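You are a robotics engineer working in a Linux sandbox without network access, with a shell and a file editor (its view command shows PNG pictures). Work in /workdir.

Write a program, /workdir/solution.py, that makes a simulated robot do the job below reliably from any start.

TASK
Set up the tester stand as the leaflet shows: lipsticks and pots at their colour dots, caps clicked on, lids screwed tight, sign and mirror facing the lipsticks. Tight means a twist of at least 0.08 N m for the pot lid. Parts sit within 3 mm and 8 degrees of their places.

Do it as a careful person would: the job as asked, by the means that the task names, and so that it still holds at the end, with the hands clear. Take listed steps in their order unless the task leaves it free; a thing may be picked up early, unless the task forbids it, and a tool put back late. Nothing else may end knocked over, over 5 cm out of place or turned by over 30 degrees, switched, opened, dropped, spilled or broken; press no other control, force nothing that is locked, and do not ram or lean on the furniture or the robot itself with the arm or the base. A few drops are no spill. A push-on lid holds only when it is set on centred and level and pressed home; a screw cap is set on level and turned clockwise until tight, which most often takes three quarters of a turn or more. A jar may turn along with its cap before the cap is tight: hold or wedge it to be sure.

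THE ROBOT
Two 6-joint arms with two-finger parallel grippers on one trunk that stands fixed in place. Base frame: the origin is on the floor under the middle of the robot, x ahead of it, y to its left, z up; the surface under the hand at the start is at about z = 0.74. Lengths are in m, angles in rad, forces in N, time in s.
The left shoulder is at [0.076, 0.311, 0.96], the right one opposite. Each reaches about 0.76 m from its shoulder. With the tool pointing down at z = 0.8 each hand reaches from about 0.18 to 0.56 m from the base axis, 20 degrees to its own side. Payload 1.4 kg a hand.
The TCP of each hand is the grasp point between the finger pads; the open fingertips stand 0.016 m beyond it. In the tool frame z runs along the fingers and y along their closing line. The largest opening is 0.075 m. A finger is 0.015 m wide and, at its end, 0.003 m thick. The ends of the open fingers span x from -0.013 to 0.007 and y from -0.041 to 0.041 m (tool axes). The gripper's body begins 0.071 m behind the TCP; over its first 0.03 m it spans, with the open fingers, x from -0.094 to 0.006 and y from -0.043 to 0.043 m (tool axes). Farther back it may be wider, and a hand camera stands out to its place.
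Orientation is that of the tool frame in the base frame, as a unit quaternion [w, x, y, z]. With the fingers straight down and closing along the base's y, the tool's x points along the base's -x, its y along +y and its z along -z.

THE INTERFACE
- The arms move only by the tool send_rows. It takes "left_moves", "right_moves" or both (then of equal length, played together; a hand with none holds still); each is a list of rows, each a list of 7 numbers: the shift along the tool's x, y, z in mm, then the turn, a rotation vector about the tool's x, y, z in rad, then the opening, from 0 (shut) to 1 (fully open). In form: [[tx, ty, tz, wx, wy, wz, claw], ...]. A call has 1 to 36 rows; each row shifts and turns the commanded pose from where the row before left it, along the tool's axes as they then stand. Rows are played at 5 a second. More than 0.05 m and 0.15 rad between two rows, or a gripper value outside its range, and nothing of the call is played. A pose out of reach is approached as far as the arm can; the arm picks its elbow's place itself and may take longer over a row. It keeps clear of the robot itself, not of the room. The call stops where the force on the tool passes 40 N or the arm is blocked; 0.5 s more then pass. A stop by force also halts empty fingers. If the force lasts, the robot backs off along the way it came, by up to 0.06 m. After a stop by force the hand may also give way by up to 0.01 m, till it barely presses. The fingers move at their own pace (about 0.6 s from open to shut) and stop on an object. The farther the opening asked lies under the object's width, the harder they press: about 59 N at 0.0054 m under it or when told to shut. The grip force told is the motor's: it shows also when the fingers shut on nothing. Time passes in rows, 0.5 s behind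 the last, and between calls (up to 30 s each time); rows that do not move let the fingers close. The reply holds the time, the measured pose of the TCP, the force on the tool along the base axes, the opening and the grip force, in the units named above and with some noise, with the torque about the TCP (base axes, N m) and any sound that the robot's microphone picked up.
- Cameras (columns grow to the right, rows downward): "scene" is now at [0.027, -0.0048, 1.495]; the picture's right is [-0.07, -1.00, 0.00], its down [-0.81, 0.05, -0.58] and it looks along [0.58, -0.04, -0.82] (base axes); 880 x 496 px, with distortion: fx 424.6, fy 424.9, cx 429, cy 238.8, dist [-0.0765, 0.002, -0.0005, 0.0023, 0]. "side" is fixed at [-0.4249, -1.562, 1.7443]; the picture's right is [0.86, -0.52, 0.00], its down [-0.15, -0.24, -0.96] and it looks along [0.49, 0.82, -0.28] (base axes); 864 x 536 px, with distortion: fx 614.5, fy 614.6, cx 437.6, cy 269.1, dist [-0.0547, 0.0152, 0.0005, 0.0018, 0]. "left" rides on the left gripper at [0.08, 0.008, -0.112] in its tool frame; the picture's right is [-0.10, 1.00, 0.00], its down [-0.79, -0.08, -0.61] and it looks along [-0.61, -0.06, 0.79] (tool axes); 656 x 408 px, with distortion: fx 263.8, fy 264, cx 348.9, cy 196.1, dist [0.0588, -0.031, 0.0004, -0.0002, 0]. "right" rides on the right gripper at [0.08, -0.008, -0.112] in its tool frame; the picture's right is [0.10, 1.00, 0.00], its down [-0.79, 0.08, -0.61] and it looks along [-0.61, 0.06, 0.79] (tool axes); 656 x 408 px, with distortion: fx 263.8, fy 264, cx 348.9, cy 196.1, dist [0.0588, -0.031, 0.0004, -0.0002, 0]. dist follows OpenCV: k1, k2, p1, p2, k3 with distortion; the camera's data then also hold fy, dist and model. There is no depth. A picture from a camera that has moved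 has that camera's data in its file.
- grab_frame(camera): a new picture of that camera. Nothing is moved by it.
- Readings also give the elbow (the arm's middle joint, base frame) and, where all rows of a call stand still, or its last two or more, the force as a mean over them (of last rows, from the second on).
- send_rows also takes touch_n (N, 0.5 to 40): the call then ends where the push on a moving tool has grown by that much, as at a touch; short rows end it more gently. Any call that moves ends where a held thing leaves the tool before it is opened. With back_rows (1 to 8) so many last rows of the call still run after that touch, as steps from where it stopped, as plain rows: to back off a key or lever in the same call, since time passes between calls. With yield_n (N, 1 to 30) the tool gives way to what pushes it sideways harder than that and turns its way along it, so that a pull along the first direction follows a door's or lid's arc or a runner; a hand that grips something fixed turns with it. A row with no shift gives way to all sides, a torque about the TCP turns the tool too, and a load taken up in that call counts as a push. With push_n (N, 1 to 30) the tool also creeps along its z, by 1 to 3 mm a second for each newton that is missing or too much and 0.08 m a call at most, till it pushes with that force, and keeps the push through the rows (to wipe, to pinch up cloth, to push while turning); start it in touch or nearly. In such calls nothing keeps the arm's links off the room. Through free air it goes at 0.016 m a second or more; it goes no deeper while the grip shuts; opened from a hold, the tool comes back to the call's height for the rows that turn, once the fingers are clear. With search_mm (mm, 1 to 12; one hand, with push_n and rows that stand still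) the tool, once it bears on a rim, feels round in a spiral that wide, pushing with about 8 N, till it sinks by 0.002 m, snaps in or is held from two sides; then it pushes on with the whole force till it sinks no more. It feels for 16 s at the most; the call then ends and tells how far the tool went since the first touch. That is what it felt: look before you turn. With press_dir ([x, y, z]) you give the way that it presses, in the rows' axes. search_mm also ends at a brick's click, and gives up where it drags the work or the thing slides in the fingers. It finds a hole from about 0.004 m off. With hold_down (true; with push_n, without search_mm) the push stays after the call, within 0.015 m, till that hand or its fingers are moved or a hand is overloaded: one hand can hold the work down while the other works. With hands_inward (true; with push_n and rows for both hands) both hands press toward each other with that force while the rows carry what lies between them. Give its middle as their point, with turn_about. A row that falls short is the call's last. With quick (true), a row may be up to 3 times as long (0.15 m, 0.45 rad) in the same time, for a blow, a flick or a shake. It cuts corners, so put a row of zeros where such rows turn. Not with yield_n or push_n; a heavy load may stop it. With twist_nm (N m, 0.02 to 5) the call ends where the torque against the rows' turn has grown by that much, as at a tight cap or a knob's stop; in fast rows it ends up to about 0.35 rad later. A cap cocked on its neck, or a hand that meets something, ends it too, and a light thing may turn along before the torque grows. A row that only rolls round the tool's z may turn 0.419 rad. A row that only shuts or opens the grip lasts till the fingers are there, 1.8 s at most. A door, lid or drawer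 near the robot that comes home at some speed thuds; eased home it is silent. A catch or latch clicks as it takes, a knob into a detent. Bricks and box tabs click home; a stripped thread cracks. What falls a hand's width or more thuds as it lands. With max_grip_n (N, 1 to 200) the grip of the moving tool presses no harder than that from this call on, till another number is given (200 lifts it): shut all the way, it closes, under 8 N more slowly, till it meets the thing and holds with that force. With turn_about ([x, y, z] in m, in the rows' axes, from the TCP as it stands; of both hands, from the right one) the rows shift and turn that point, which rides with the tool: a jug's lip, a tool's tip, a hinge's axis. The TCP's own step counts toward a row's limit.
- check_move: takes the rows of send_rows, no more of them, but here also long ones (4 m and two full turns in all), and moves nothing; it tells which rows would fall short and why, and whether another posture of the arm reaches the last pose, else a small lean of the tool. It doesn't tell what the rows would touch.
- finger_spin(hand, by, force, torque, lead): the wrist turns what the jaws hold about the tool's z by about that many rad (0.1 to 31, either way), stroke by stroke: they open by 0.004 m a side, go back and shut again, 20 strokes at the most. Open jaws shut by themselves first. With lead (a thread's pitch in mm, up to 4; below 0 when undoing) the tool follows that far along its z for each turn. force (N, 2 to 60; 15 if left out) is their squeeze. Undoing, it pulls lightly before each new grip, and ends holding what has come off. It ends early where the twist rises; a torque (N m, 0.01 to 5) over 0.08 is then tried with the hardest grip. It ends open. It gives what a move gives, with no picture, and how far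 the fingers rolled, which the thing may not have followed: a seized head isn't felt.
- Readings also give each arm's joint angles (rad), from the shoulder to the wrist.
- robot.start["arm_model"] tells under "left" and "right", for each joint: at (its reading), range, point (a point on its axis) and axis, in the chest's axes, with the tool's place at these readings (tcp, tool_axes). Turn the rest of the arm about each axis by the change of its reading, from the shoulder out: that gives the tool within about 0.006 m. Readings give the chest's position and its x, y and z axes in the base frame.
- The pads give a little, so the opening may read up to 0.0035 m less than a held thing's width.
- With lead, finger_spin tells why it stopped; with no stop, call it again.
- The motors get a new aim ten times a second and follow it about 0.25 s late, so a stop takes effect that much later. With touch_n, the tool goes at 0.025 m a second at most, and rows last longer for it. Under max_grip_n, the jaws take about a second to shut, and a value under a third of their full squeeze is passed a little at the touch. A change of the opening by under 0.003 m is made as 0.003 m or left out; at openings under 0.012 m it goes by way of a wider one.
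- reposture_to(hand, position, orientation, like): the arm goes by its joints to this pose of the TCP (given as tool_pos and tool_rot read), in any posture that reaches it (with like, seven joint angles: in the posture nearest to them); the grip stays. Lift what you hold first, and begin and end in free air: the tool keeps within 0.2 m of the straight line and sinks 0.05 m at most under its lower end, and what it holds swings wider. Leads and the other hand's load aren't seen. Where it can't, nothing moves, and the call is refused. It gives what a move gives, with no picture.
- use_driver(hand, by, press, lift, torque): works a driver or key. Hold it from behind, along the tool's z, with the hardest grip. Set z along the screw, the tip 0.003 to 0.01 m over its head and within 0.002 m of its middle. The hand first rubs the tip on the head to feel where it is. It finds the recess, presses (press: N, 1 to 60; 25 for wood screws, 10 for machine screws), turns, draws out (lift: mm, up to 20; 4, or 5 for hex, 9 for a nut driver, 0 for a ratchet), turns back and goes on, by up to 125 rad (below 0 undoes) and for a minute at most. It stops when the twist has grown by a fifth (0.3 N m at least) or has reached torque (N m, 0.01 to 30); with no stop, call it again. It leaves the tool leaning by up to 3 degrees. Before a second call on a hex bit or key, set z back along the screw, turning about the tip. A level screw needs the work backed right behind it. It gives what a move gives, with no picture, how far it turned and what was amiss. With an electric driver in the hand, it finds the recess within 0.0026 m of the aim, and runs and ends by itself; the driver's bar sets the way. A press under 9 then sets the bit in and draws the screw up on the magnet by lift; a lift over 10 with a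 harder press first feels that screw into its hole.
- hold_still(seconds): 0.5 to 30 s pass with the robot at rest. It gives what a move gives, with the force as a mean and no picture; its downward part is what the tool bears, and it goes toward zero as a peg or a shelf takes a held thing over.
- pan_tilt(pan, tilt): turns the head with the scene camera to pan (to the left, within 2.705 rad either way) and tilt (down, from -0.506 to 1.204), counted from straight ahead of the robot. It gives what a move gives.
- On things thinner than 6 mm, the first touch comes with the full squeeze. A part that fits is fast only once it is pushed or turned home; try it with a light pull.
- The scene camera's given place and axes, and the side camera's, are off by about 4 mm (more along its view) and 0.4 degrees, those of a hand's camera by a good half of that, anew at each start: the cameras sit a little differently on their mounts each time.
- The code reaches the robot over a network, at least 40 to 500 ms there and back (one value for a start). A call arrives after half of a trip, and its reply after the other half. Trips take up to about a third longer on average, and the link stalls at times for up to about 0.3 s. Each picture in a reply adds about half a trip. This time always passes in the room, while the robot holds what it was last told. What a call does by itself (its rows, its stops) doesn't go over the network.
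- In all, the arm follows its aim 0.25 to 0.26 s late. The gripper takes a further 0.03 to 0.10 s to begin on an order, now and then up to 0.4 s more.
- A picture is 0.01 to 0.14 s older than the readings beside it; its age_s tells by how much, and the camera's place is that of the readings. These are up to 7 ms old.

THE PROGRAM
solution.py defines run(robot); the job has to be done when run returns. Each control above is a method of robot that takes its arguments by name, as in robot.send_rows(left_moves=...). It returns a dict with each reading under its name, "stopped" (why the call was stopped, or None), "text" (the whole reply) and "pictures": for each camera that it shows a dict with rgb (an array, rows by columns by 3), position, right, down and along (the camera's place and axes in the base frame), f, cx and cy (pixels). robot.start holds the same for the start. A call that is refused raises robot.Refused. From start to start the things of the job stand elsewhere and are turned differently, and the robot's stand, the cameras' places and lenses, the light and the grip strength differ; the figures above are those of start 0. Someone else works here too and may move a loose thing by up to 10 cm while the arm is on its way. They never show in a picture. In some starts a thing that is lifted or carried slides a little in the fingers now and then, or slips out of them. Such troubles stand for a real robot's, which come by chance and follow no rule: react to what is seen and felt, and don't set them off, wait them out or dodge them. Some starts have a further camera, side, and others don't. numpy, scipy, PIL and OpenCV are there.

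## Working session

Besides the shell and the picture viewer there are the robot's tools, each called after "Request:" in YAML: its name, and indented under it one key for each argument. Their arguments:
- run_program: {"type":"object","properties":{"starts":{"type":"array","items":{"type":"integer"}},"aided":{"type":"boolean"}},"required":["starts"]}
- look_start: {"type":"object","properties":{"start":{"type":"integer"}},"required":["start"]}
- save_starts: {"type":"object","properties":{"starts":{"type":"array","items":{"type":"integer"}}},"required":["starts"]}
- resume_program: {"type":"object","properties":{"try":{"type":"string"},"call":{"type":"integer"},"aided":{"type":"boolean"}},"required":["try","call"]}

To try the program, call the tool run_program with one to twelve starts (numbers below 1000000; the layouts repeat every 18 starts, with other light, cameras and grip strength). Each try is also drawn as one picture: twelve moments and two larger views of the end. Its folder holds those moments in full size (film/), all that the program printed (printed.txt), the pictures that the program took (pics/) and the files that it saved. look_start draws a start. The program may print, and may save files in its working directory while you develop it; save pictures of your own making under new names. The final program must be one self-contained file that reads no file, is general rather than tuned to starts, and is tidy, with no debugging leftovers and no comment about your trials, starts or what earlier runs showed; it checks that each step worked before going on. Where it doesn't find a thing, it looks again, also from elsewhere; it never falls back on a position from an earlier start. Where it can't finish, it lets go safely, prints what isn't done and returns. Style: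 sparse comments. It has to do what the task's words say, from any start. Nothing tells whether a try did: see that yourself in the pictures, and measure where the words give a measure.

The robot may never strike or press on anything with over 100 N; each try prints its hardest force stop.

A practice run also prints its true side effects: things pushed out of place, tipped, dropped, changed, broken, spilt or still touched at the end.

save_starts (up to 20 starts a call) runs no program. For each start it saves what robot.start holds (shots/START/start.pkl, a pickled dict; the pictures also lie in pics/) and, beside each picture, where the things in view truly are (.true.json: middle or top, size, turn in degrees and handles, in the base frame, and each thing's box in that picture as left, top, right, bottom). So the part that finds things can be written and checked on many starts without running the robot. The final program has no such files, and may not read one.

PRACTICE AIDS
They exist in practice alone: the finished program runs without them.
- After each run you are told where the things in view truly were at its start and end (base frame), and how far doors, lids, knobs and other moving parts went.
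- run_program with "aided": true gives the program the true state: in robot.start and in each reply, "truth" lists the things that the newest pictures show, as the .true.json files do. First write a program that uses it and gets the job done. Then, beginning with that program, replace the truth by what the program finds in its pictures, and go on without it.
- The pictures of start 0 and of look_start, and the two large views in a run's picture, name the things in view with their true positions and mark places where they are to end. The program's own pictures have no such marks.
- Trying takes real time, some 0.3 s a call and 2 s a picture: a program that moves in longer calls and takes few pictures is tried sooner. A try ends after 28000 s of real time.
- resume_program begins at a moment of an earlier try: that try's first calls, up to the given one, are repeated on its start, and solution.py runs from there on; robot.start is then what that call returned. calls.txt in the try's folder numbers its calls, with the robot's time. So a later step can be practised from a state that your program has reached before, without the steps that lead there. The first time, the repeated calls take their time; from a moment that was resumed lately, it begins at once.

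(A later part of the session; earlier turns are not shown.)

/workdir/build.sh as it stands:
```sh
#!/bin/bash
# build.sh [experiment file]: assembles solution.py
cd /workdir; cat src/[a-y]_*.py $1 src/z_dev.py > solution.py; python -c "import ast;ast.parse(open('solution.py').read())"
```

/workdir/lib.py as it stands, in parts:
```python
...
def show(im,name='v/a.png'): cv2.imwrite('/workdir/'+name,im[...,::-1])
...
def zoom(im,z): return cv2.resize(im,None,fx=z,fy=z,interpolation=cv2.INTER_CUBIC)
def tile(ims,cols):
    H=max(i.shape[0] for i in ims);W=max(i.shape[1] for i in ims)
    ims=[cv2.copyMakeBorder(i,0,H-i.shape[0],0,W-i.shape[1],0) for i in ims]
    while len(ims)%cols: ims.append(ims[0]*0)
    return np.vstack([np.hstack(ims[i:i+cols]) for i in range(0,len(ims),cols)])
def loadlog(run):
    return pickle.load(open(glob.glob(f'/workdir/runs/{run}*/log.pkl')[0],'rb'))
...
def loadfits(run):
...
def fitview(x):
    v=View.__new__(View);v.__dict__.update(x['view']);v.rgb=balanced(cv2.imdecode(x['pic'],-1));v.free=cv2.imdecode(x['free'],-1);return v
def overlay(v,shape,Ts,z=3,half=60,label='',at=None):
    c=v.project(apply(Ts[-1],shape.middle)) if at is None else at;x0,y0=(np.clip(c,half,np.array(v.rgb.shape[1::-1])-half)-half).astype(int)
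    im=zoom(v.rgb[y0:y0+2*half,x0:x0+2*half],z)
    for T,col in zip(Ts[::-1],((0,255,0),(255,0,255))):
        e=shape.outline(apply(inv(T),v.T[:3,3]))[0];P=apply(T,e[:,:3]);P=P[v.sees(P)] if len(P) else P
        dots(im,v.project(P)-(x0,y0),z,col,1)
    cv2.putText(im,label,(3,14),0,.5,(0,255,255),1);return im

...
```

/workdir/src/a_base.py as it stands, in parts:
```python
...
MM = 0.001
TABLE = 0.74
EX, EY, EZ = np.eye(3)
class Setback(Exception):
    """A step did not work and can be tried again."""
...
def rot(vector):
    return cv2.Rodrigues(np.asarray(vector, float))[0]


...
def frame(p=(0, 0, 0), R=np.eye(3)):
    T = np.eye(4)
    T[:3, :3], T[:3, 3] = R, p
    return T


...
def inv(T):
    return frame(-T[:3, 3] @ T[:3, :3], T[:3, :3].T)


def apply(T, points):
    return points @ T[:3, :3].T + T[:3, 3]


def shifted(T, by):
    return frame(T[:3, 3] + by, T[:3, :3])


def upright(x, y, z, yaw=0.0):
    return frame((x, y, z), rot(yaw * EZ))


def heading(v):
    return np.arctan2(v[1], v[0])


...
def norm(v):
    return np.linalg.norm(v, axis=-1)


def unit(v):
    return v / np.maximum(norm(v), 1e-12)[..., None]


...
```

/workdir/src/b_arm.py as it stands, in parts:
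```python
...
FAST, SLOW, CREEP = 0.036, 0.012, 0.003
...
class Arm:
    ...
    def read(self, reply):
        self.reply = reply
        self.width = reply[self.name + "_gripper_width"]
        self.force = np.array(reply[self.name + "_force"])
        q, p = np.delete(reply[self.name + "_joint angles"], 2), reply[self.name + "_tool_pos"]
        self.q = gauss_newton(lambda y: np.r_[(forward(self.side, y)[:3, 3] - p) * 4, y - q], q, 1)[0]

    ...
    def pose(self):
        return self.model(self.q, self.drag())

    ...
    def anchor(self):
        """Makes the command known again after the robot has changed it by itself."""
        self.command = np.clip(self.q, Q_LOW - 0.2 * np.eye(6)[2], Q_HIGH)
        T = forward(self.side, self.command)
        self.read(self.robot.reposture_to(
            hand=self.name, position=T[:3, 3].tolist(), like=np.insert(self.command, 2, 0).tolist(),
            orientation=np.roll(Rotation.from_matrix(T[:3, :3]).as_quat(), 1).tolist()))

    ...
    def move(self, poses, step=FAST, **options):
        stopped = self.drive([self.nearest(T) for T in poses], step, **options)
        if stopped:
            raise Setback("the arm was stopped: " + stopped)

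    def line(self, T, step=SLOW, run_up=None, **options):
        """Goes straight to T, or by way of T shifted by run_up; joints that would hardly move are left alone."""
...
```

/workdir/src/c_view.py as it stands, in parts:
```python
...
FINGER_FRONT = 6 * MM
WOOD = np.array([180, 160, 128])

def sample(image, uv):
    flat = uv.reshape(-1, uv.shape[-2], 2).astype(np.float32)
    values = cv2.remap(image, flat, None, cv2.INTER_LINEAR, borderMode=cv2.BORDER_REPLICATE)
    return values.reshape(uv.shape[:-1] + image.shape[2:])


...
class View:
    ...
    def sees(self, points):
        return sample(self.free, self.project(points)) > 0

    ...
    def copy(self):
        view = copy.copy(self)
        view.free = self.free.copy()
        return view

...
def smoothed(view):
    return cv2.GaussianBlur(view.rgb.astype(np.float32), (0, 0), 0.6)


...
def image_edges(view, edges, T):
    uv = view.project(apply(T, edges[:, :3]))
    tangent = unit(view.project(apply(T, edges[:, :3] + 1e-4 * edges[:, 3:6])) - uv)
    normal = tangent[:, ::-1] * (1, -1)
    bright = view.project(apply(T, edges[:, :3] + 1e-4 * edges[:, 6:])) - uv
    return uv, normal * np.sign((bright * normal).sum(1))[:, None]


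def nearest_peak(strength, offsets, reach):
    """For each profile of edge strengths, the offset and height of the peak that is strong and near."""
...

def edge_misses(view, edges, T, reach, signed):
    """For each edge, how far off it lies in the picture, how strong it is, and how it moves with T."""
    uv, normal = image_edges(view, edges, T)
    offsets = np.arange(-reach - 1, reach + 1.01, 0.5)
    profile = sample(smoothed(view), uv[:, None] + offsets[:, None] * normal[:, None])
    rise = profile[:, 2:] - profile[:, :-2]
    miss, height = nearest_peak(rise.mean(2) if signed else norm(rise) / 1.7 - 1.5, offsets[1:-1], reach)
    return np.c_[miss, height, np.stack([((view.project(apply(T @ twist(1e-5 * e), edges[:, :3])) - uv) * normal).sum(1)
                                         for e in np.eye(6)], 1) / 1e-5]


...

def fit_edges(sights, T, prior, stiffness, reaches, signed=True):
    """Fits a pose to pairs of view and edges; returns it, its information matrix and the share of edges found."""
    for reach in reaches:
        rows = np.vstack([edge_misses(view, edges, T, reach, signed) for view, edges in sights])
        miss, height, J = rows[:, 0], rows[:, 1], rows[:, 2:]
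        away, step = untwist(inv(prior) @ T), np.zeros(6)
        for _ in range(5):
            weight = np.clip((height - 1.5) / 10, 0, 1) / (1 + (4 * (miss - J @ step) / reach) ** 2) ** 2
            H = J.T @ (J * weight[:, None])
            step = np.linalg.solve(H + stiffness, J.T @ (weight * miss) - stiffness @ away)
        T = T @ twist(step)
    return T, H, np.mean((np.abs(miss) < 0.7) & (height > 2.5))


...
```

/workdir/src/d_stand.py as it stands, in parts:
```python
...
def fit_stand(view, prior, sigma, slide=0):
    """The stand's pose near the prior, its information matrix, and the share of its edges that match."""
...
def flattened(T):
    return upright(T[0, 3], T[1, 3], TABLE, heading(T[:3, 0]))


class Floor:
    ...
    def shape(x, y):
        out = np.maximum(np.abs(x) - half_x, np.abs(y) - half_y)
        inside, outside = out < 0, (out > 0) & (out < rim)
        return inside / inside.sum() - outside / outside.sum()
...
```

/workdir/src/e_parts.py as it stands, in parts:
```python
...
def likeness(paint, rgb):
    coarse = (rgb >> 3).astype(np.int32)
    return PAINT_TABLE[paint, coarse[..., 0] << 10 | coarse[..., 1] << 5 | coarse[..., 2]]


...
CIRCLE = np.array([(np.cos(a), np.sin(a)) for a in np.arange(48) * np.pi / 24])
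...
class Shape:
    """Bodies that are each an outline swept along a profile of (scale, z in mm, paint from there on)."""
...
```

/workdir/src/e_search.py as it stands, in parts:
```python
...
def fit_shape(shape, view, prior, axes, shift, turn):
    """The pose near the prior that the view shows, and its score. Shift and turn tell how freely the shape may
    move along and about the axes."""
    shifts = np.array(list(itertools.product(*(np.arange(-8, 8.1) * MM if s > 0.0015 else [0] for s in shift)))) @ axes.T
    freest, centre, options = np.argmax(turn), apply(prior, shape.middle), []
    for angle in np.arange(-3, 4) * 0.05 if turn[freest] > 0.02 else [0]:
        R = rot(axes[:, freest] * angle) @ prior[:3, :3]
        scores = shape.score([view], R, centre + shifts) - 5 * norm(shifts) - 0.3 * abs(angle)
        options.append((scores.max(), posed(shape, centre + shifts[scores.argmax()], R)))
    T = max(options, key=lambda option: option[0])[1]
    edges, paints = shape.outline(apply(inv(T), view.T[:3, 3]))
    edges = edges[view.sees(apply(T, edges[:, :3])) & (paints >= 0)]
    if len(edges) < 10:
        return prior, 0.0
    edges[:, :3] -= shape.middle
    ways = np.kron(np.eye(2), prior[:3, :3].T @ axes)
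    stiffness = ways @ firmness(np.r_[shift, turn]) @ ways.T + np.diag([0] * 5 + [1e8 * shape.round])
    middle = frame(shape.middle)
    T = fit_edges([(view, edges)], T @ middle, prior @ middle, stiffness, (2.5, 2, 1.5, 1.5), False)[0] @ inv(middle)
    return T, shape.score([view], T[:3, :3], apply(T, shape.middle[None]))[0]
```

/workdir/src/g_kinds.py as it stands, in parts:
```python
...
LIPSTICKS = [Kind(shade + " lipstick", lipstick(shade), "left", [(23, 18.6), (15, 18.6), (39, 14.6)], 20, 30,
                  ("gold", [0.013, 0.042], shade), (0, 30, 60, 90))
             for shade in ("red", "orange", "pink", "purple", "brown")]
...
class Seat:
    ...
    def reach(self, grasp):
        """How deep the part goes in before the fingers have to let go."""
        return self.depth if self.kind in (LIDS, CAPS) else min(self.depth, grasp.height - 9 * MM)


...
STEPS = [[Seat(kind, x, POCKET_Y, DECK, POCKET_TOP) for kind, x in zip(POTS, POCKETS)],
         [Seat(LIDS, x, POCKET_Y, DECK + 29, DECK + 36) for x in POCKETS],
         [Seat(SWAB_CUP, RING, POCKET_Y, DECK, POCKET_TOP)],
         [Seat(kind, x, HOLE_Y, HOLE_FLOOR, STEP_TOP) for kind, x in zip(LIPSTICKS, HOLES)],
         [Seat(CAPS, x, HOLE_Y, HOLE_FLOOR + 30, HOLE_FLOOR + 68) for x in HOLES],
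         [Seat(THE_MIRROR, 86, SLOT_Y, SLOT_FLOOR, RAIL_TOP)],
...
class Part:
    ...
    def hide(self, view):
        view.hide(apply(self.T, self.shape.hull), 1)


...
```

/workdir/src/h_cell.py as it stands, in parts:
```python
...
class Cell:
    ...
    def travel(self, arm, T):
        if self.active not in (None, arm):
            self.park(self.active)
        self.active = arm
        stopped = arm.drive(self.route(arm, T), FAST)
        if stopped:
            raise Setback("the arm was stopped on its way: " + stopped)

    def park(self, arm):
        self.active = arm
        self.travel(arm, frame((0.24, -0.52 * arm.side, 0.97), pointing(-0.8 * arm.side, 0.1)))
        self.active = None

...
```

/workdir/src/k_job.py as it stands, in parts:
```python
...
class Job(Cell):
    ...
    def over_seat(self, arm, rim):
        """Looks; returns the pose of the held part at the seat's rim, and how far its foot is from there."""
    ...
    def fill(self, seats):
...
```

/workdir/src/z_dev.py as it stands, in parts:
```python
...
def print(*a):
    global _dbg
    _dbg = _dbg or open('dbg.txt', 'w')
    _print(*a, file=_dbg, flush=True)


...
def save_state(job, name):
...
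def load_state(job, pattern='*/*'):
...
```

```bash
cd /workdir; cat > exp/e9.py <<'E'
def insert(self, arm, seat, goal, grasp):
    rim = seat.T @ upright(0, 0, seat.depth, heading((inv(self.table.stand) @ goal)[:3, 0]))
    goal = self.table.stand @ rim
    rng=np.random.default_rng(len(self.robot.log))
    def at(s,z,tilt,u,e=0): return frame(goal[:3,3]+(s*u+z*EZ+e)*MM, rot(np.cross(EZ,u)*tilt)@goal[:3,:3]) @ inv(arm.hold)
    u=unit((np.array([0.06,-0.3*arm.side,0])-goal[:3,3])*(1,1,0))
    self.travel(arm, at(0,14,0,u))
    goal, off = self.over_seat(arm, rim)
    def report(tag):
        nonlocal goal,off
        goal, off = self.over_seat(arm, rim)
        o=goal[:3,:3]@off*1e3
        print('TRIAL',tag,'e',np.array([e@u,e@np.cross(EZ,u)]).round(1),'off',np.array([o@u,o@np.cross(EZ,u),o[2]]).round(1),arm.force, arm.q[2].round(2),self.robot.clock)
        return off[2]<-.0022
    for trial in range(14):
        e=np.r_[rng.normal(0,1,2),0]*(trial<8)
        if trial%2:
            arm.move([at(0,9,0,u,e)],SLOW)
            arm.move([at(0,-5,0,u,e)],0.004)
            ok=report('M1')
            if not ok:
                r=self.robot.send_rows(**{arm.name+'_moves':[[0,0,0,0,0,0,0]]*3},push_n=3,search_mm=4,press_dir=(-arm.pose()[2,:3]).tolist())
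                arm.read(r);arm.anchor()
                ok=report('  search')
        else:
            arm.move([at(-3,10,0.18,u,e)],SLOW)
            arm.move([at(-1.5,1,0.18,u,e),at(0,-4,0.18,u,e)],0.004)
            ok=report('M2')
            if not ok:
                arm.move([at(12,-1,0.18,u,e),at(12,-5,0.18,u,e)],0.004)
                ok=report('  shove')
        if trial>=8 and ok: break
        arm.line(shifted(arm.pose(),(0.008-off[2])*EZ))
    if not ok: raise Setback('no')
    arm.move([at(0,-seat.reach(grasp)/MM,0,u)],0.004)
    self.over_seat(arm, rim)
Job.insert=insert
def run(robot):
    job = Job(robot)
    load_state(job)
    for k in LIPSTICKS: k.squeeze=40
    job.fill(STEPS[3])
    save_state(job,'sticks')
    job.park(job.active)
E
./build.sh exp/e9.py
```

```text
(no output)
```

Request:
resume_program:
  try: "011_start0"
  call: 93

```text
start 0: the program ran to its end; ended at 613 s after 250 calls; force stops 0; side effects: tester lip purple is still touched; picture: runs/019_start0/film.png
truly, at the start (base frame, m): tester stand middle [0.519, -0.083, 0.76], turned -86.0 degrees; tester lipstick middle [0.53, 0.165, 0.78], turned -90.0 degrees; tester lipstick middle [0.346, 0.301, 0.774], turned 80.0 degrees; tester lipstick middle [0.47, 0.115, 0.78], turned -90.0 degrees; tester lipstick middle [0.53, 0.215, 0.78], turned -90.0 degrees; tester lipstick middle [0.369, 0.204, 0.774], turned 170.0 degrees; cream pot middle [0.491, -0.428, 0.764], turned 50.0 degrees; cream pot middle [0.461, -0.271, 0.764], turned 135.0 degrees; cream pot middle [0.475, -0.37, 0.764], turned -90.0 degrees; swab cup middle [0.65, -0.292, 0.78], turned -179.0 degrees; tester sign middle [0.655, 0.19, 0.796], turned -90.0 degrees; tester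 mirror middle [0.655, -0.415, 0.796], turned -90.0 degrees; lipstick cap middle [0.602, 0.295, 0.756], turned 79.0 degrees; lipstick cap middle [0.6, 0.223, 0.756], turned 100.0 degrees; lipstick cap middle [0.568, 0.17, 0.756], turned -78.0 degrees; lipstick cap middle [0.576, 0.113, 0.756], turned -125.0 degrees
truly, at the end (base frame, m): tester stand middle [0.339, -0.055, 0.76], turned -89.0 degrees; tester lipstick middle [0.29, 0.043, 0.784], turned -119.0 degrees; tester lipstick middle [0.29, -0.006, 0.784], turned 112.0 degrees; tester lipstick middle [0.29, -0.055, 0.784], turned -121.0 degrees; tester lipstick middle [0.283, -0.094, 0.801], turned -139.0 degrees; tester lipstick middle [0.369, 0.204, 0.774], turned 170.0 degrees; cream pot middle [0.491, -0.428, 0.764], turned 50.0 degrees; cream pot middle [0.461, -0.271, 0.764], turned 135.0 degrees; cream pot middle [0.475, -0.37, 0.764], turned -90.0 degrees; swab cup middle [0.65, -0.292, 0.78], turned -179.0 degrees; tester sign middle [0.655, 0.19, 0.796], turned -90.0 degrees; tester mirror middle [0.655, -0.415, 0.796], turned -90.0 degrees; lipstick cap middle [0.606, 0.294, 0.755], turned -10.0 degrees; lipstick cap middle [0.603, 0.224, 0.756], turned 13.0 degrees; lipstick cap middle [0.571, 0.17, 0.756], turned 10.0 degrees; lipstick cap middle [0.578, 0.111, 0.756], turned -38.0 degrees
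options)
           ~~~~~~~~~~^^^^^^^^^^^^^^^^^^^^^^^^^^^^^^^^^^
  File "solution.py", line 227, in drive
    stopped = self.send(commands[1:], **options)
  File "solution.py", line 190, in send
    reply = self.robot.send_rows(**{self.name + "_moves": rows}, **options)
  File "solution.py", line 1780, in call
    r = getattr(s.robot, name)(**k)
           ~~~~~~~~~~~~^^
Refused: row 1 steps farther than a row can; nothing moved
```

```bash
cd /workdir; grep -E "TRIAL|=====|take|seated|Error|Setback" runs/019_start0/dbg.txt
```

```text
===== red lipstick call 0 191.2
take red lipstick 0.89 True lean 10.0 skew 0.0 0.033 0.023
TRIAL M2 e [-3.5  0.7] off [-2.9  1.3  1.5] [ 0.3  0.8 14.8] 2.18 221.6
TRIAL   shove e [-3.5  0.7] off [ 0.3  0.8 -7.1] [ 2.  -1.3  3.3] 2.25 223.8
TRIAL M1 e [-0.6 -0.8] off [-3.1 -0.4 -6.5] [-0.6 -0.4  1.8] 1.98 228.7
TRIAL M2 e [-0.6 -1.2] off [ 1.   0.2 -5.8] [0.7 0.8 2.4] 2.23 233.9
TRIAL M1 e [-1.2 -1.4] off [-2.6 -0.1 -5.2] [0.4 0.  2.2] 1.98 238.8
TRIAL M2 e [0.8 0. ] off [ 0.8  0.8 -6.4] [-0.1 -0.5  2.3] 2.18 244.1
TRIAL M1 e [-0.6 -0.1] off [-3.  -0.1 -5.6] [ 0.4 -0.4  1.8] 1.99 249.1
TRIAL M2 e [ 0.7 -0.3] off [4.5 0.8 2.4] [ 1.5  0.6 12.3] 2.14 254.4
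TRIAL   shove e [ 0.7 -0.3] off [5.  0.9 3.2] [ 0.2  2.3 13. ] 2.25 256.6
TRIAL M1 e [-0.8 -0.2] off [  1.8   0.5 -11. ] [ 0.3 -0.6  3. ] 1.99 261.3
TRIAL M2 e [0. 0.] off [ 0.2  0.9 -5.7] [1.3 0.8 2.9] 2.22 266.4
seated 0.44 [   0.3   -0.2    0.9    5.7   -1.  1049.3]
===== orange lipstick call 59 272.7
take orange lipstick 0.72 True lean 0.0 skew 0.0 0.033 0.023
TRIAL M2 e [-0.8  0.7] off [-3.4  2.7  0.7] [0.3 0.1 3.7] 1.83 294.3
TRIAL   shove e [-0.8  0.7] off [-0.9  2.1  1. ] [1.1 0.5 4.4] 1.9 296.8
TRIAL M1 e [-0.9 -0.5] off [ 6.6  2.3 -0.1] [-0.2  0.5  8.2] 1.61 301.4
TRIAL   search e [-0.9 -0.5] off [6.7 1.9 0.2] [ 0.5 -0.7  1.4] 1.59 319.3
TRIAL M2 e [-2.  -0.3] off [ -1.3   0.2 -10.4] [ 1.2 -0.7  1.8] 1.84 324.5
TRIAL M1 e [-0.3 -0.4] off [-2.5  0.9 -6.7] [ 0.9 -0.8  2.7] 1.58 329.2
TRIAL M2 e [-1.1 -0.1] off [-0.6  0.9 -6.6] [ 1.3 -0.9  1.2] 1.83 334.3
TRIAL M1 e [ 1.1 -1.1] off [-3.   0.5 -7.2] [0.1 0.6 1.8] 1.6 339.1
TRIAL M2 e [0.3 1.1] off [4.6 2.  1.3] [ 1.7 -2.  11.1] 1.81 344.4
TRIAL   shove e [0.3 1.1] off [11.8  1.9  1.6] [1.1 1.4 9.6] 1.92 346.6
TRIAL M1 e [-1.1 -0.5] off [ 3.8  0.8 -0.2] [ 1.4 -0.3  8.9] 1.58 351.3
TRIAL   search e [-1.1 -0.5] off [ 2.7 -0.2  0.4] [-0.7 -0.2  1.8] 1.55 369.2
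TRIAL M2 e [0. 0.] off [-1.   0.8 -7.2] [1.3 0.7 2.7] 1.86 374.2
seated 0.31 [  -0.1   -0.1    0.5    5.5   -2.  2091.2]
===== pink lipstick call 122 380.5
take pink lipstick 0.53 True lean 0.0 skew 0.0 0.033 0.023
TRIAL M2 e [0.8 1.1] off [-3.9  3.9  0.7] [ 1.9 -0.9  7. ] 1.58 401.2
TRIAL   shove e [0.8 1.1] off [-0.2  0.9 -0.6] [0.5 0.  2.6] 1.66 403.8
TRIAL M1 e [-0.4  1.6] off [ 0.5  3.6 -0.3] [0.4 0.5 7.6] 1.24 408.7
TRIAL   search e [-0.4  1.6] off [1.6 4.5 0.2] [-0.8  1.5  1.4] 1.22 426.6
TRIAL M2 e [-0.1 -1.7] off [-4.5  0.1 -7.5] [ 1.2 -0.7  2. ] 1.58 431.8
TRIAL M1 e [-1.1  1.8] off [ 3.5  1.6 -0.3] [ 1.7 -1.2  7.4] 1.21 437.0
TRIAL   search e [-1.1  1.8] off [3.4 3.6 0.7] [-0.3  0.9  1.7] 1.16 454.9
TRIAL M2 e [ 0.4 -1.5] off [-5.5  0.5 -7. ] [ 0.3 -1.6  1.4] 1.58 460.1
TRIAL M1 e [-0.4  0.2] off [ 1.3  1.6 -0.5] [ 3.  -3.2  7. ] 1.18 465.2
TRIAL   search e [-0.4  0.2] off [ 2.4  0.8 -0. ] [-0.6  0.   2.3] 1.12 483.2
TRIAL M2 e [ 1.8 -2.5] off [ 4.3 -1.1  1.5] [ 1.7 -0.3  8.1] 1.61 488.4
TRIAL   shove e [ 1.8 -2.5] off [ 8.  -0.6  1.7] [ 1.9 -0.7  9.8] 1.67 490.7
TRIAL M1 e [-0.9 -1.3] off [-2.2 -0.2 -7.4] [-0.4 -0.5  1.9] 1.28 495.5
TRIAL M2 e [0. 0.] off [-1.1  0.8 -6.8] [ 1.3 -1.3  1.8] 1.55 500.7
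seated 0.41 [  -0.1   -0.    -0.4   10.2    0.4 1049.5]
===== purple lipstick call 188 506.8
take purple lipstick 0.74 True lean 5.0 skew 0.0 0.033 0.023
TRIAL M2 e [ 0.1 -0.9] off [4.  0.9 1. ] [ 1.2 -3.3  9.8] 1.38 528.7
TRIAL   shove e [ 0.1 -0.9] off [10.   0.9  1.1] [ 1.8 -3.1  9.9] 1.54 531.0
TRIAL M1 e [0.5 1. ] off [-3.7  0.8 -7.4] [ 0.6 -0.6  2. ] 1.08 536.0
TRIAL M2 e [-0.5  0.8] off [-0.1  0.6 -5.8] [0.6 0.3 2. ] 1.38 541.1
TRIAL M1 e [-0.8  0.5] off [-3.6  0.8 -7.4] [-0.9  1.7  1.3] 1.07 546.1
TRIAL M2 e [1.5 1.5] off [3.9 2.4 1.3] [1.1 0.2 5.4] 1.38 551.4
TRIAL   shove e [1.5 1.5] off [8.8 2.1 1.6] [ 1.6 -0.6  9.2] 1.53 553.8
TRIAL M1 e [1.3 1.1] off [ 0.4  2.6 -0.1] [ 3.7 -5.1  7.6] 1.07 559.0
TRIAL   search e [1.3 1.1] off [ -1.1  -0.6 -15.9] [-0.6  1.3  0. ] 1.14 575.7
TRIAL M2 e [ 1.6 -0.7] off [4.7 0.5 1. ] [ 2.1 -2.1 12.3] 1.44 580.7
TRIAL   shove e [ 1.6 -0.7] off [9.6 0.6 1.6] [ 1.1 -0.6  8.4] 1.52 583.0
TRIAL M1 e [1.5 1.1] off [ 6.7  1.3 -0.2] [-1.6  4.7  7.5] 1.08 587.6
TRIAL   search e [1.5 1.1] off [7.  4.9 0.1] [0.  0.1 0.4] 1.07 605.5
TRIAL M2 e [0. 0.] off [3.4 1.5 1.1] [-0.6 -0.9 10.3] 1.44 610.5
TRIAL   shove e [0. 0.] off [5.6 1.8 1.8] [ 0.3 -1.7 11.6] 1.54 612.8
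```

```bash
cd /workdir; cat > t.py <<'E'
from lib import *
F=loadfits('019_start0');st=pickle.load(open('runs/011_start0/ready.state','rb'));stand=st['table']['stand']
last=None;ims=[]
for x in F:
    if x['who']!='see_hold': continue
    v=fitview(x);seat=[s for s in STEPS[3] if s.kind.name==x['name']][0]
    if last!=x['name']: hold0=inv(v.tool)@x['T'];last=x['name'];print(last,'prior foot',(inv(v.tool)@x['T0'])[:3,3]*1e3,'first',hold0[:3,3]*1e3);ims.append(overlay(v,x['shape'],[x['T']],3,55,str(x['call'])));n=0;continue
    w=v.copy();w.hide(apply(x['T'],x['shape'].hull),2)
    T,_,sh=fit_stand(w,stand,(0.004, 0.004, 0.002, 0.005, 0.005, 0.02));stand=flattened(T)
    rim=T@seat.T@upright(0,0,seat.depth);u=unit(v.tool[:3,0]*(1,1,0));B=np.array([u,np.cross(EZ,u),EZ])
    print(x['call'],round(sh,2),'fixed',(B@((v.tool@hold0)[:3,3]-rim[:3,3])*1e3).round(1),'fit foot',((inv(v.tool)@x['T'])[:3,3]*1e3).round(1),'standz',round((T[2,3]-TABLE)*1e3,1))
    n+=1
    if n<5: ims.append(overlay(v,x['shape'],[x['T']],3,55,str(x['call'])))
show(tile(ims,5))
E
python t.py
```

```text
red lipstick prior foot [ 0.9851  0.     31.5958] first [ 1.0361  0.0921 31.4278]
14 0.87 fixed [ 1.5  2.3 10.4] fit foot [-0.1  0.  31.9] standz -0.6
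17 0.87 fixed [-3.3  1.7  2.2] fit foot [ 1.8  0.1 32. ] standz -1.6
19 0.85 fixed [-0.6  0.7 -5.9] fit foot [ 2.4  0.1 32.1] standz -1.2
23 0.83 fixed [ 0.2  0.  -7. ] fit foot [-2.3 -0.  31.4] standz -0.8
27 0.8 fixed [-0.3 -0.  -4.5] fit foot [ 2.7  0.1 32.2] standz -0.6
31 0.87 fixed [-0.7  0.2 -4.7] fit foot [-0.7 -0.  32.2] standz -0.9
35 0.85 fixed [-0.2  0.7 -5.3] fit foot [ 2.4  0.1 32.2] standz -1.0
39 0.86 fixed [-0.   0.4 -4.6] fit foot [-1.7  0.1 32.8] standz -0.8
43 0.85 fixed [3.8 0.  3.4] fit foot [ 2.1  0.1 32.2] standz -1.3
45 0.83 fixed [ 3.9 -0.   4.1] fit foot [ 2.5  0.1 31.9] standz -1.8
49 0.85 fixed [  0.8   0.2 -10. ] fit foot [ 2.3  0.1 32.2] standz -0.6
53 0.84 fixed [-0.5  0.9 -4.5] fit foot [ 2.2  0.1 32.3] standz -0.8
55 0.86 fixed [ -0.6   0.7 -12.1] fit foot [ 2.4  0.  32.1] standz -0.5
orange lipstick prior foot [-2.397   0.     31.5767] first [-4.2598  0.0099 31.2068]
71 0.83 fixed [-1.5  8.7 16.9] fit foot [-2.6  0.  31.6] standz -0.3
74 0.79 fixed [-3.2  3.   0.7] fit foot [-4.2  0.1 31.1] standz -0.5
76 0.75 fixed [-0.8  2.2  0.7] fit foot [-4.3 -0.  30.9] standz -1.0
80 0.76 fixed [5.4 1.9 0.3] fit foot [-2.9  0.  31.7] standz -0.7
83 0.74 fixed [5.1 1.7 0.5] fit foot [-2.7  0.  31.6] standz -0.2
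87 0.76 fixed [ -1.7   0.4 -10.4] fit foot [-3.9  0.1 31.1] standz -0.4
91 0.72 fixed [-0.8  1.2 -6.7] fit foot [-5.9  0.  31.3] standz -0.3
95 0.74 fixed [-1.1  0.9 -6.7] fit foot [-3.8  0.  31.1] standz -0.2
99 0.71 fixed [ 0.2  0.8 -7. ] fit foot [-7.4  0.  31.5] standz -0.1
103 0.77 fixed [4.4 1.6 1.2] fit foot [-4.   0.  31.2] standz -0.6
105 0.78 fixed [11.7  1.   1.6] fit foot [-4.1  0.  31.1] standz -0.7
109 0.72 fixed [2.2 0.5 0.2] fit foot [-2.7  0.  31.6] standz -0.8
112 0.78 fixed [ 2.3 -0.4  0.2] fit foot [-4.  0. 31.] standz -0.0
116 0.73 fixed [-1.3  0.9 -7.2] fit foot [-4.   0.1 31.2] standz -0.4
118 0.72 fixed [  0.3   0.5 -14.7] fit foot [-3.6  0.1 31.1] standz -0.6
pink lipstick prior foot [ 1.2765  0.     31.0917] first [ 0.1204 -0.047  31.2776]
134 0.78 fixed [-2.   5.7 15.6] fit foot [ 2.3  0.  31. ] standz 0.4
137 0.74 fixed [-5.6  4.5  0.9] fit foot [ 2.4  0.  31. ] standz -0.2
139 0.69 fixed [-2.1  1.  -0.3] fit foot [ 2.1  0.  31.1] standz -0.5
143 0.75 fixed [-1.5  3.6 -0.4] fit foot [ 2.6  0.  31.1] standz -0.2
146 0.74 fixed [-0.1  4.3  0. ] fit foot [ 2.3 -0.  31.1] standz -0.2
150 0.73 fixed [-3.6  0.8 -7.6] fit foot [-0.7 -0.  31.3] standz -0.1
154 0.73 fixed [ 1.4  1.2 -0.5] fit foot [ 2.4  0.  31. ] standz -0.3
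157 0.73 fixed [1.5 3.2 0.3] fit foot [ 2.5  0.  31. ] standz 0.0
161 0.71 fixed [-3.8  1.2 -7.1] fit foot [-1.4  0.  31.4] standz -0.3
165 0.74 fixed [-0.7  1.6 -0.8] fit foot [ 2.4  0.  31.1] standz -0.1
168 0.73 fixed [ 0.2  0.6 -0.4] fit foot [ 2.5  0.  31. ] standz 0.1
172 0.72 fixed [ 1.4 -1.5  1.6] fit foot [ 2.7  0.  30.9] standz -0.2
174 0.7 fixed [ 5.1 -1.8  1.9] fit foot [ 2.7 -0.  30.9] standz -0.4
178 0.71 fixed [-1.9  0.1 -7.5] fit foot [-0.2 -0.  31.2] standz 0.0
182 0.71 fixed [-3.6  1.  -6.8] fit foot [ 2.7 -0.  30.9] standz 0.2
184 0.7 fixed [ -1.9   0.6 -14.7] fit foot [ 3.4  0.  30.9] standz -0.2
purple lipstick prior foot [ 4.2028 -0.     33.2544] first [ 4.746   0.0768 33.1272]
200 0.78 fixed [ 1.5  5.6 12.8] fit foot [ 1.9  0.  33.7] standz 0.1
203 0.75 fixed [2.4 0.8 0.6] fit foot [ 6.   0.1 32.7] standz -0.1
205 0.68 fixed [9.1 0.6 1.1] fit foot [ 5.6  0.  32.9] standz -0.4
209 0.71 fixed [-1.   0.9 -7.6] fit foot [ 1.7  0.  33.6] standz -0.3
213 0.7 fixed [-1.4  0.6 -5.9] fit foot [ 5.9  0.  32.8] standz 0.1
217 0.75 fixed [-0.4  0.8 -7.2] fit foot [ 1.6  0.  33.6] standz 0.2
221 0.72 fixed [2.7 2.3 1.2] fit foot [ 5.9  0.1 32.8] standz -0.6
223 0.7 fixed [8.  2.  1.5] fit foot [ 5.5  0.1 32.9] standz -0.5
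227 0.72 fixed [-0.5  2.5 -0.5] fit foot [ 5.4  0.  32.9] standz -0.2
230 0.71 fixed [ -1.1  -0.8 -16.3] fit foot [ 4.2  0.  33.2] standz 0.3
234 0.74 fixed [4.5 0.4 1. ] fit foot [ 4.9  0.1 33.1] standz -0.6
236 0.7 fixed [9.  0.4 1.5] fit foot [ 5.3  0.1 32.9] standz -1.0
240 0.74 fixed [ 5.8  1.2 -0.2] fit foot [ 5.9  0.  32.8] standz -0.8
243 0.73 fixed [ 6.9  4.5 -0.1] fit foot [ 5.  -0.  32.9] standz -0.1
247 0.71 fixed [2.5 1.5 1. ] fit foot [ 5.5  0.1 32.8] standz -0.7
249 0.69 fixed [7.4 1.7 1.6] fit foot [ 3.   0.  33.4] standz -1.0
```

View /workdir/v/a.png

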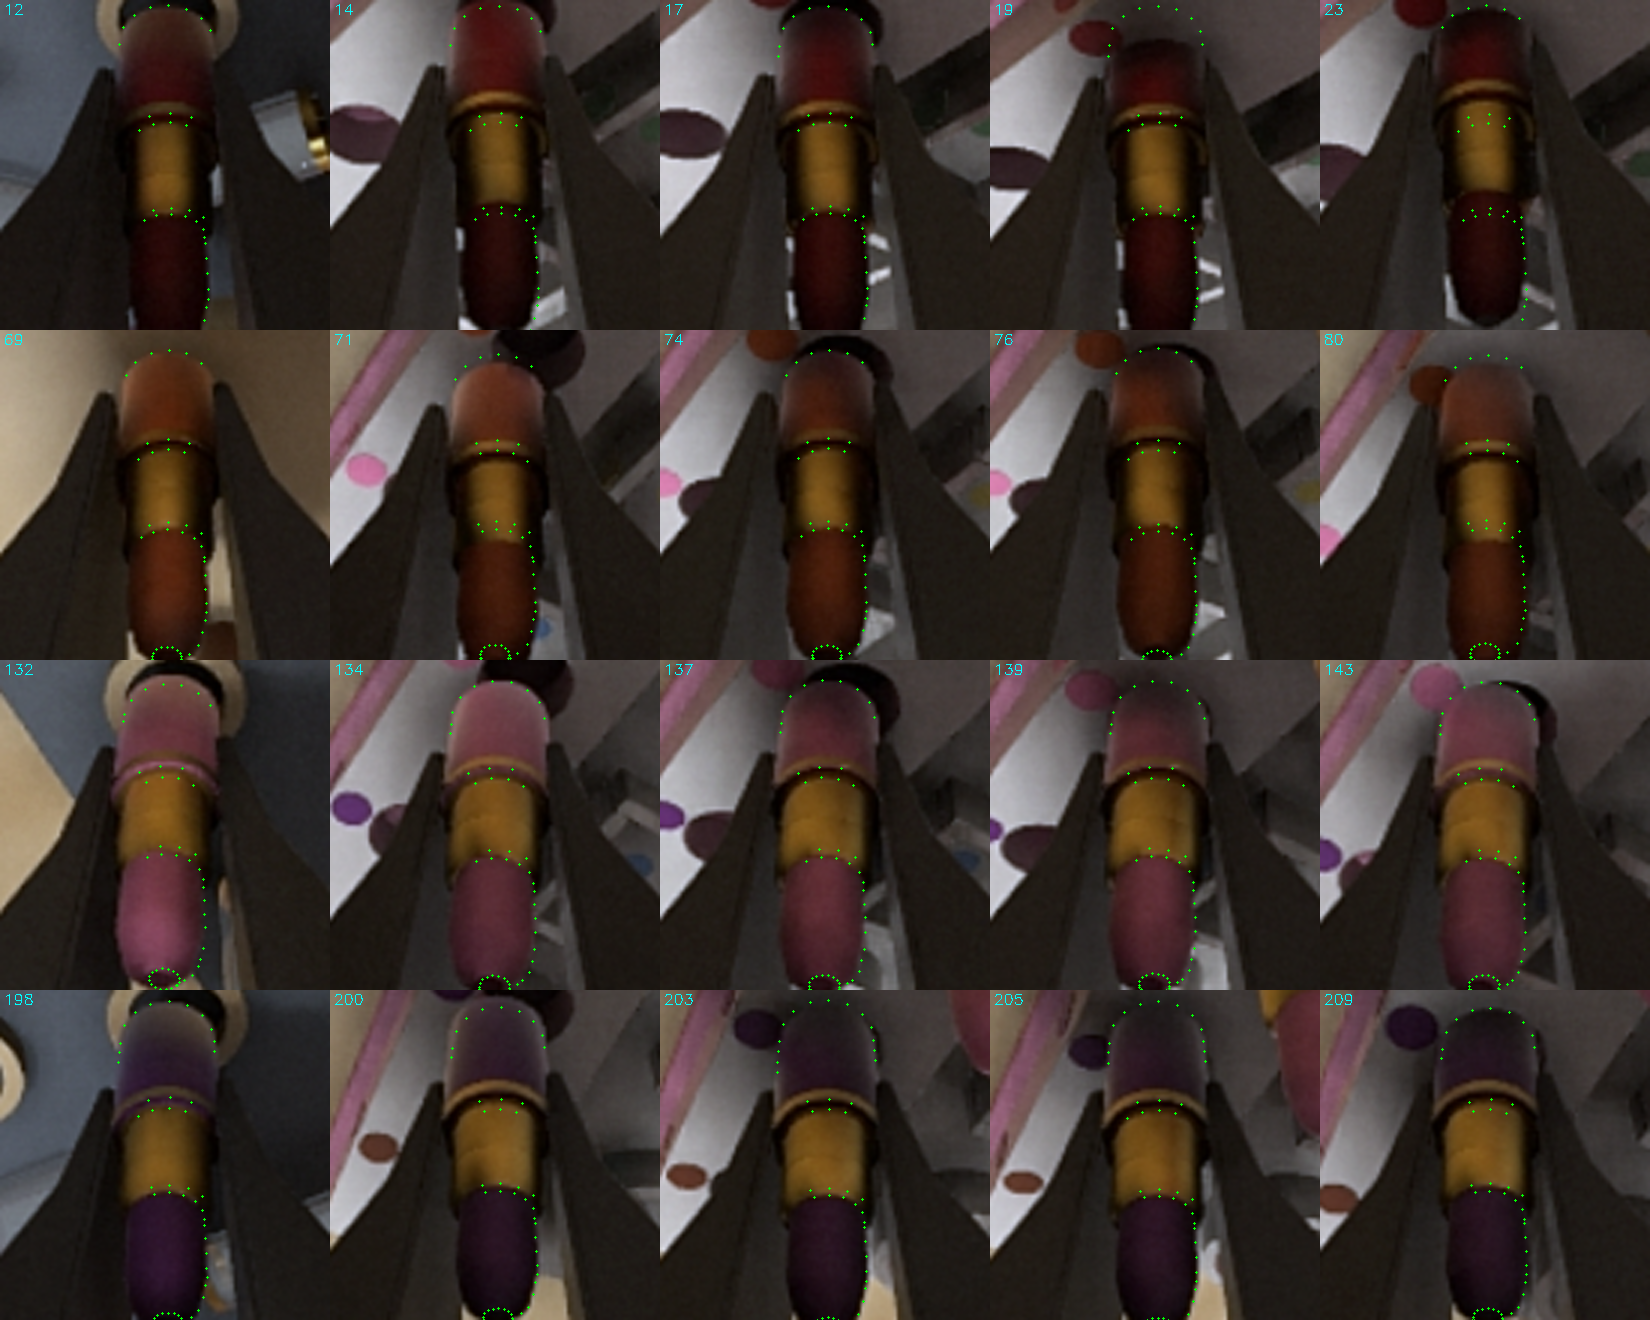

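```bash
cd /workdir; cat > t.py <<'E'
from lib import *
log=loadlog('017_start0')
ims=[]
for i,box in ((106,(250,85,400,165)),(111,(205,105,355,185))):
    im=cv2.imdecode(list(log[i][2]['pictures'].values())[0]['rgb'],-1);ims.append(zoom(im[box[1]:box[3],box[0]:box[2]],7))
show(tile(ims,1))
E
python t.py
```

```text
(no output)
```

View /workdir/v/a.png

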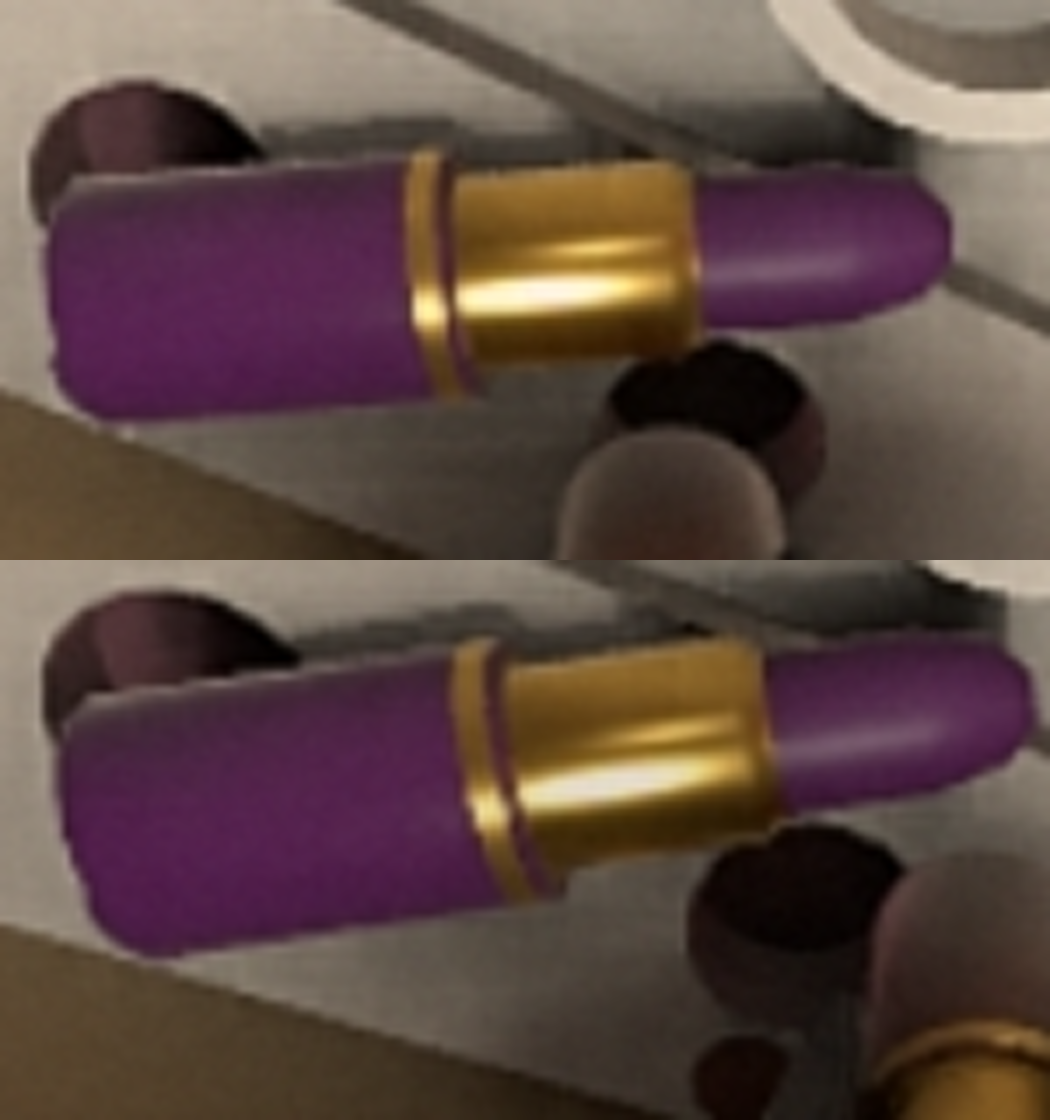

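```bash
cd /workdir; python - <<'E'
def sub(f,a,b):
    s=open(f).read(); assert a in s,(f,a); open(f,'w').write(s.replace(a,b))
sub('src/c_view.py','1e-4 * edges[:, 6:])) - uv','1e-4 * edges[:, 6:9])) - uv')
sub('src/c_view.py','''def edge_misses(view, edges, T, reach, signed):''','''def edge_misses(view, edges, T, reach):''')
sub('src/c_view.py','''    miss, height = nearest_peak(rise.mean(2) if signed else norm(rise) / 1.7 - 1.5, offsets[1:-1], reach)
''','''    strength = rise.mean(2)
    if edges.shape[1] > 9:
        paints, gap = edges[:, 9:].astype(int), 1.3 * normal[:, None]
        inside, outside = (likeness(paints, sample(view.rgb, line[:, 1:-1] + way)) for way in (gap, -gap))
        strength = (norm(rise) / 1.7 - 1.5) * np.clip(GATE + inside - outside, 0, 1)
    miss, height = nearest_peak(strength, offsets[1:-1], reach)
''')
sub('src/c_view.py','''    profile = sample(smoothed(view), uv[:, None] + offsets[:, None] * normal[:, None])
''','''    line = uv[:, None] + offsets[:, None] * normal[:, None]
    profile = sample(smoothed(view), line)
''')
sub('src/c_view.py','stiffness, reaches, signed=True):','stiffness, reaches):')
sub('src/c_view.py','edge_misses(view, edges, T, reach, signed) for','edge_misses(view, edges, T, reach) for')
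sub('src/c_view.py','WOOD = np','GATE = 0.25\nWOOD = np')
sub('src/e_search.py','''    edges = edges[view.sees(apply(T, edges[:, :3])) & (paints >= 0)]''','''    edges = np.c_[edges, paints][view.sees(apply(T, edges[:, :3])) & (paints >= 0)]''')
sub('src/e_search.py','(2.5, 2, 1.5, 1.5), False)','(2.5, 2, 1.5, 1.5))')
E
cat > t.py <<'E'
from lib import *
F=loadfits('019_start0');st=pickle.load(open('runs/011_start0/ready.state','rb'));stand=st['table']['stand']
rows=[]
for x in F:
    if x['who']!='see_hold': continue
    v=fitview(x);seat=[s for s in STEPS[3] if s.kind.name==x['name']][0]
    w=v.copy();w.hide(apply(x['T'],x['shape'].hull),2)
    T,_,sh=fit_stand(w,stand,(0.004, 0.004, 0.002, 0.005, 0.005, 0.02))
    rim=T@seat.T@upright(0,0,seat.depth)
    if sh>.6 and norm(rim[:3,3]-x['T'][:3,3])<.03: stand=flattened(T)
    rows.append((x['name'],v,x['T0'],(inv(v.tool)@rim)[:3,3],(x['T']-rim)[2,3]))
def model(shade,z0=26.6,z1=29,r=7.4,top=48,f=1.5,rr=9.45):
    return Shape((CIRCLE,[(0,0,shade),(9.3-f,0,shade),(9.3,f,shade),(9.3,z0,"gold"),(rr,z1,shade),(9.3,30,"open"),(r,30,"gold"),(r,top,"open"),(5.7,top,shade),(5.7,60,shade),(4.85,64.5,shade),(2,68,shade),(0,68)]))
import lib
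for tag,mk,gate,sig in [('old',lipstick,1,.05),('old',lipstick,.25,.05),('old',lipstick,.25,.015),('new',model,.25,.05),('new',model,.25,.015),('new',model,.1,.015),('new',model,.5,.015)]:
    lib.GATE=gate;out=[]
    for k in LIPSTICKS[:4]:
        S=mk(k.name.split()[0]);feet=[];ins=[];sc=[]
        for name,v,T0,rim,z in rows:
            if name!=k.name: continue
            T,s=fit_shape(S,v,T0,v.tool[:3,:3],(0.004,0.0003,0.001),(0.004,sig,0.004));H=inv(v.tool)@T
            if z>-.003: feet.append(H[:3,3]);sc.append(s)
            else: ins.append(rim-H[:3,2]*((rim-H[:3,3])@H[:3,2]))
        feet=np.array(feet)*1e3;ins=np.array(ins)*1e3
        out.append('%5.1f±%.1f (%.2f)'%(feet[:,0].mean()-ins[:,0].mean(),feet[:,0].std(),np.mean(sc)))
    print(tag,gate,sig,out)
E
python t.py
```

```text
old 1 0.05 ['-20.8±0.8 (0.31)', ' 42.5±1.2 (0.20)', '-18.2±0.2 (0.36)', '-36.4±0.6 (0.32)']
old 0.25 0.05 ['-20.5±0.8 (0.31)', ' 42.5±1.3 (0.20)', '-18.6±0.4 (0.37)', '-36.7±0.2 (0.32)']
old 0.25 0.015 ['-21.3±1.1 (0.31)', ' 42.5±1.4 (0.20)', '-18.7±0.3 (0.37)', '-36.9±0.1 (0.33)']
new 0.25 0.05 ['-20.5±0.6 (0.37)', ' 41.9±0.2 (0.24)', '-18.3±0.3 (0.39)', '-36.3±0.3 (0.35)']
new 0.25 0.015 ['-20.3±0.1 (0.36)', ' 41.8±0.1 (0.23)', '-18.5±0.3 (0.37)', '-36.7±0.1 (0.34)']
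new 0.1 0.015 ['-20.2±0.0 (0.36)', ' 41.7±0.1 (0.23)', '-18.5±0.3 (0.37)', '-36.6±0.1 (0.34)']
new 0.5 0.015 ['-20.2±0.4 (0.36)', ' 41.8±0.1 (0.24)', '-18.5±0.3 (0.37)', '-36.7±0.1 (0.34)']
```

```bash
cd /workdir; sed -i 's/(x\[.T.\]-rim)\[2,3\]))/(x["T"]-rim)[2,3] if norm((x["T"]-rim)[:3,3])<.03 else 1))/' t.py; python t.py
```

```text
old 1 0.05 ['  0.6±0.8 (0.32)', '  0.4±1.2 (0.21)', ' -0.0±0.6 (0.36)', ' -0.4±0.6 (0.32)']
old 0.25 0.05 ['  0.9±0.8 (0.31)', '  0.4±1.3 (0.21)', ' -0.2±0.4 (0.37)', ' -0.7±0.2 (0.33)']
old 0.25 0.015 ['  0.2±1.0 (0.32)', '  0.3±1.4 (0.21)', ' -0.3±0.3 (0.37)', ' -0.9±0.2 (0.33)']
new 0.25 0.05 ['  0.8±0.8 (0.37)', ' -0.1±0.3 (0.25)', '  0.2±0.4 (0.39)', ' -0.4±0.3 (0.35)']
new 0.25 0.015 ['  0.9±0.6 (0.37)', ' -0.3±0.2 (0.24)', ' -0.0±0.3 (0.38)', ' -0.8±0.2 (0.34)']
new 0.1 0.015 ['  1.0±0.6 (0.37)', ' -0.4±0.3 (0.24)', '  0.0±0.3 (0.37)', ' -0.7±0.2 (0.35)']
new 0.5 0.015 ['  1.0±0.8 (0.36)', ' -0.3±0.1 (0.25)', ' -0.1±0.3 (0.38)', ' -0.7±0.1 (0.34)']
```

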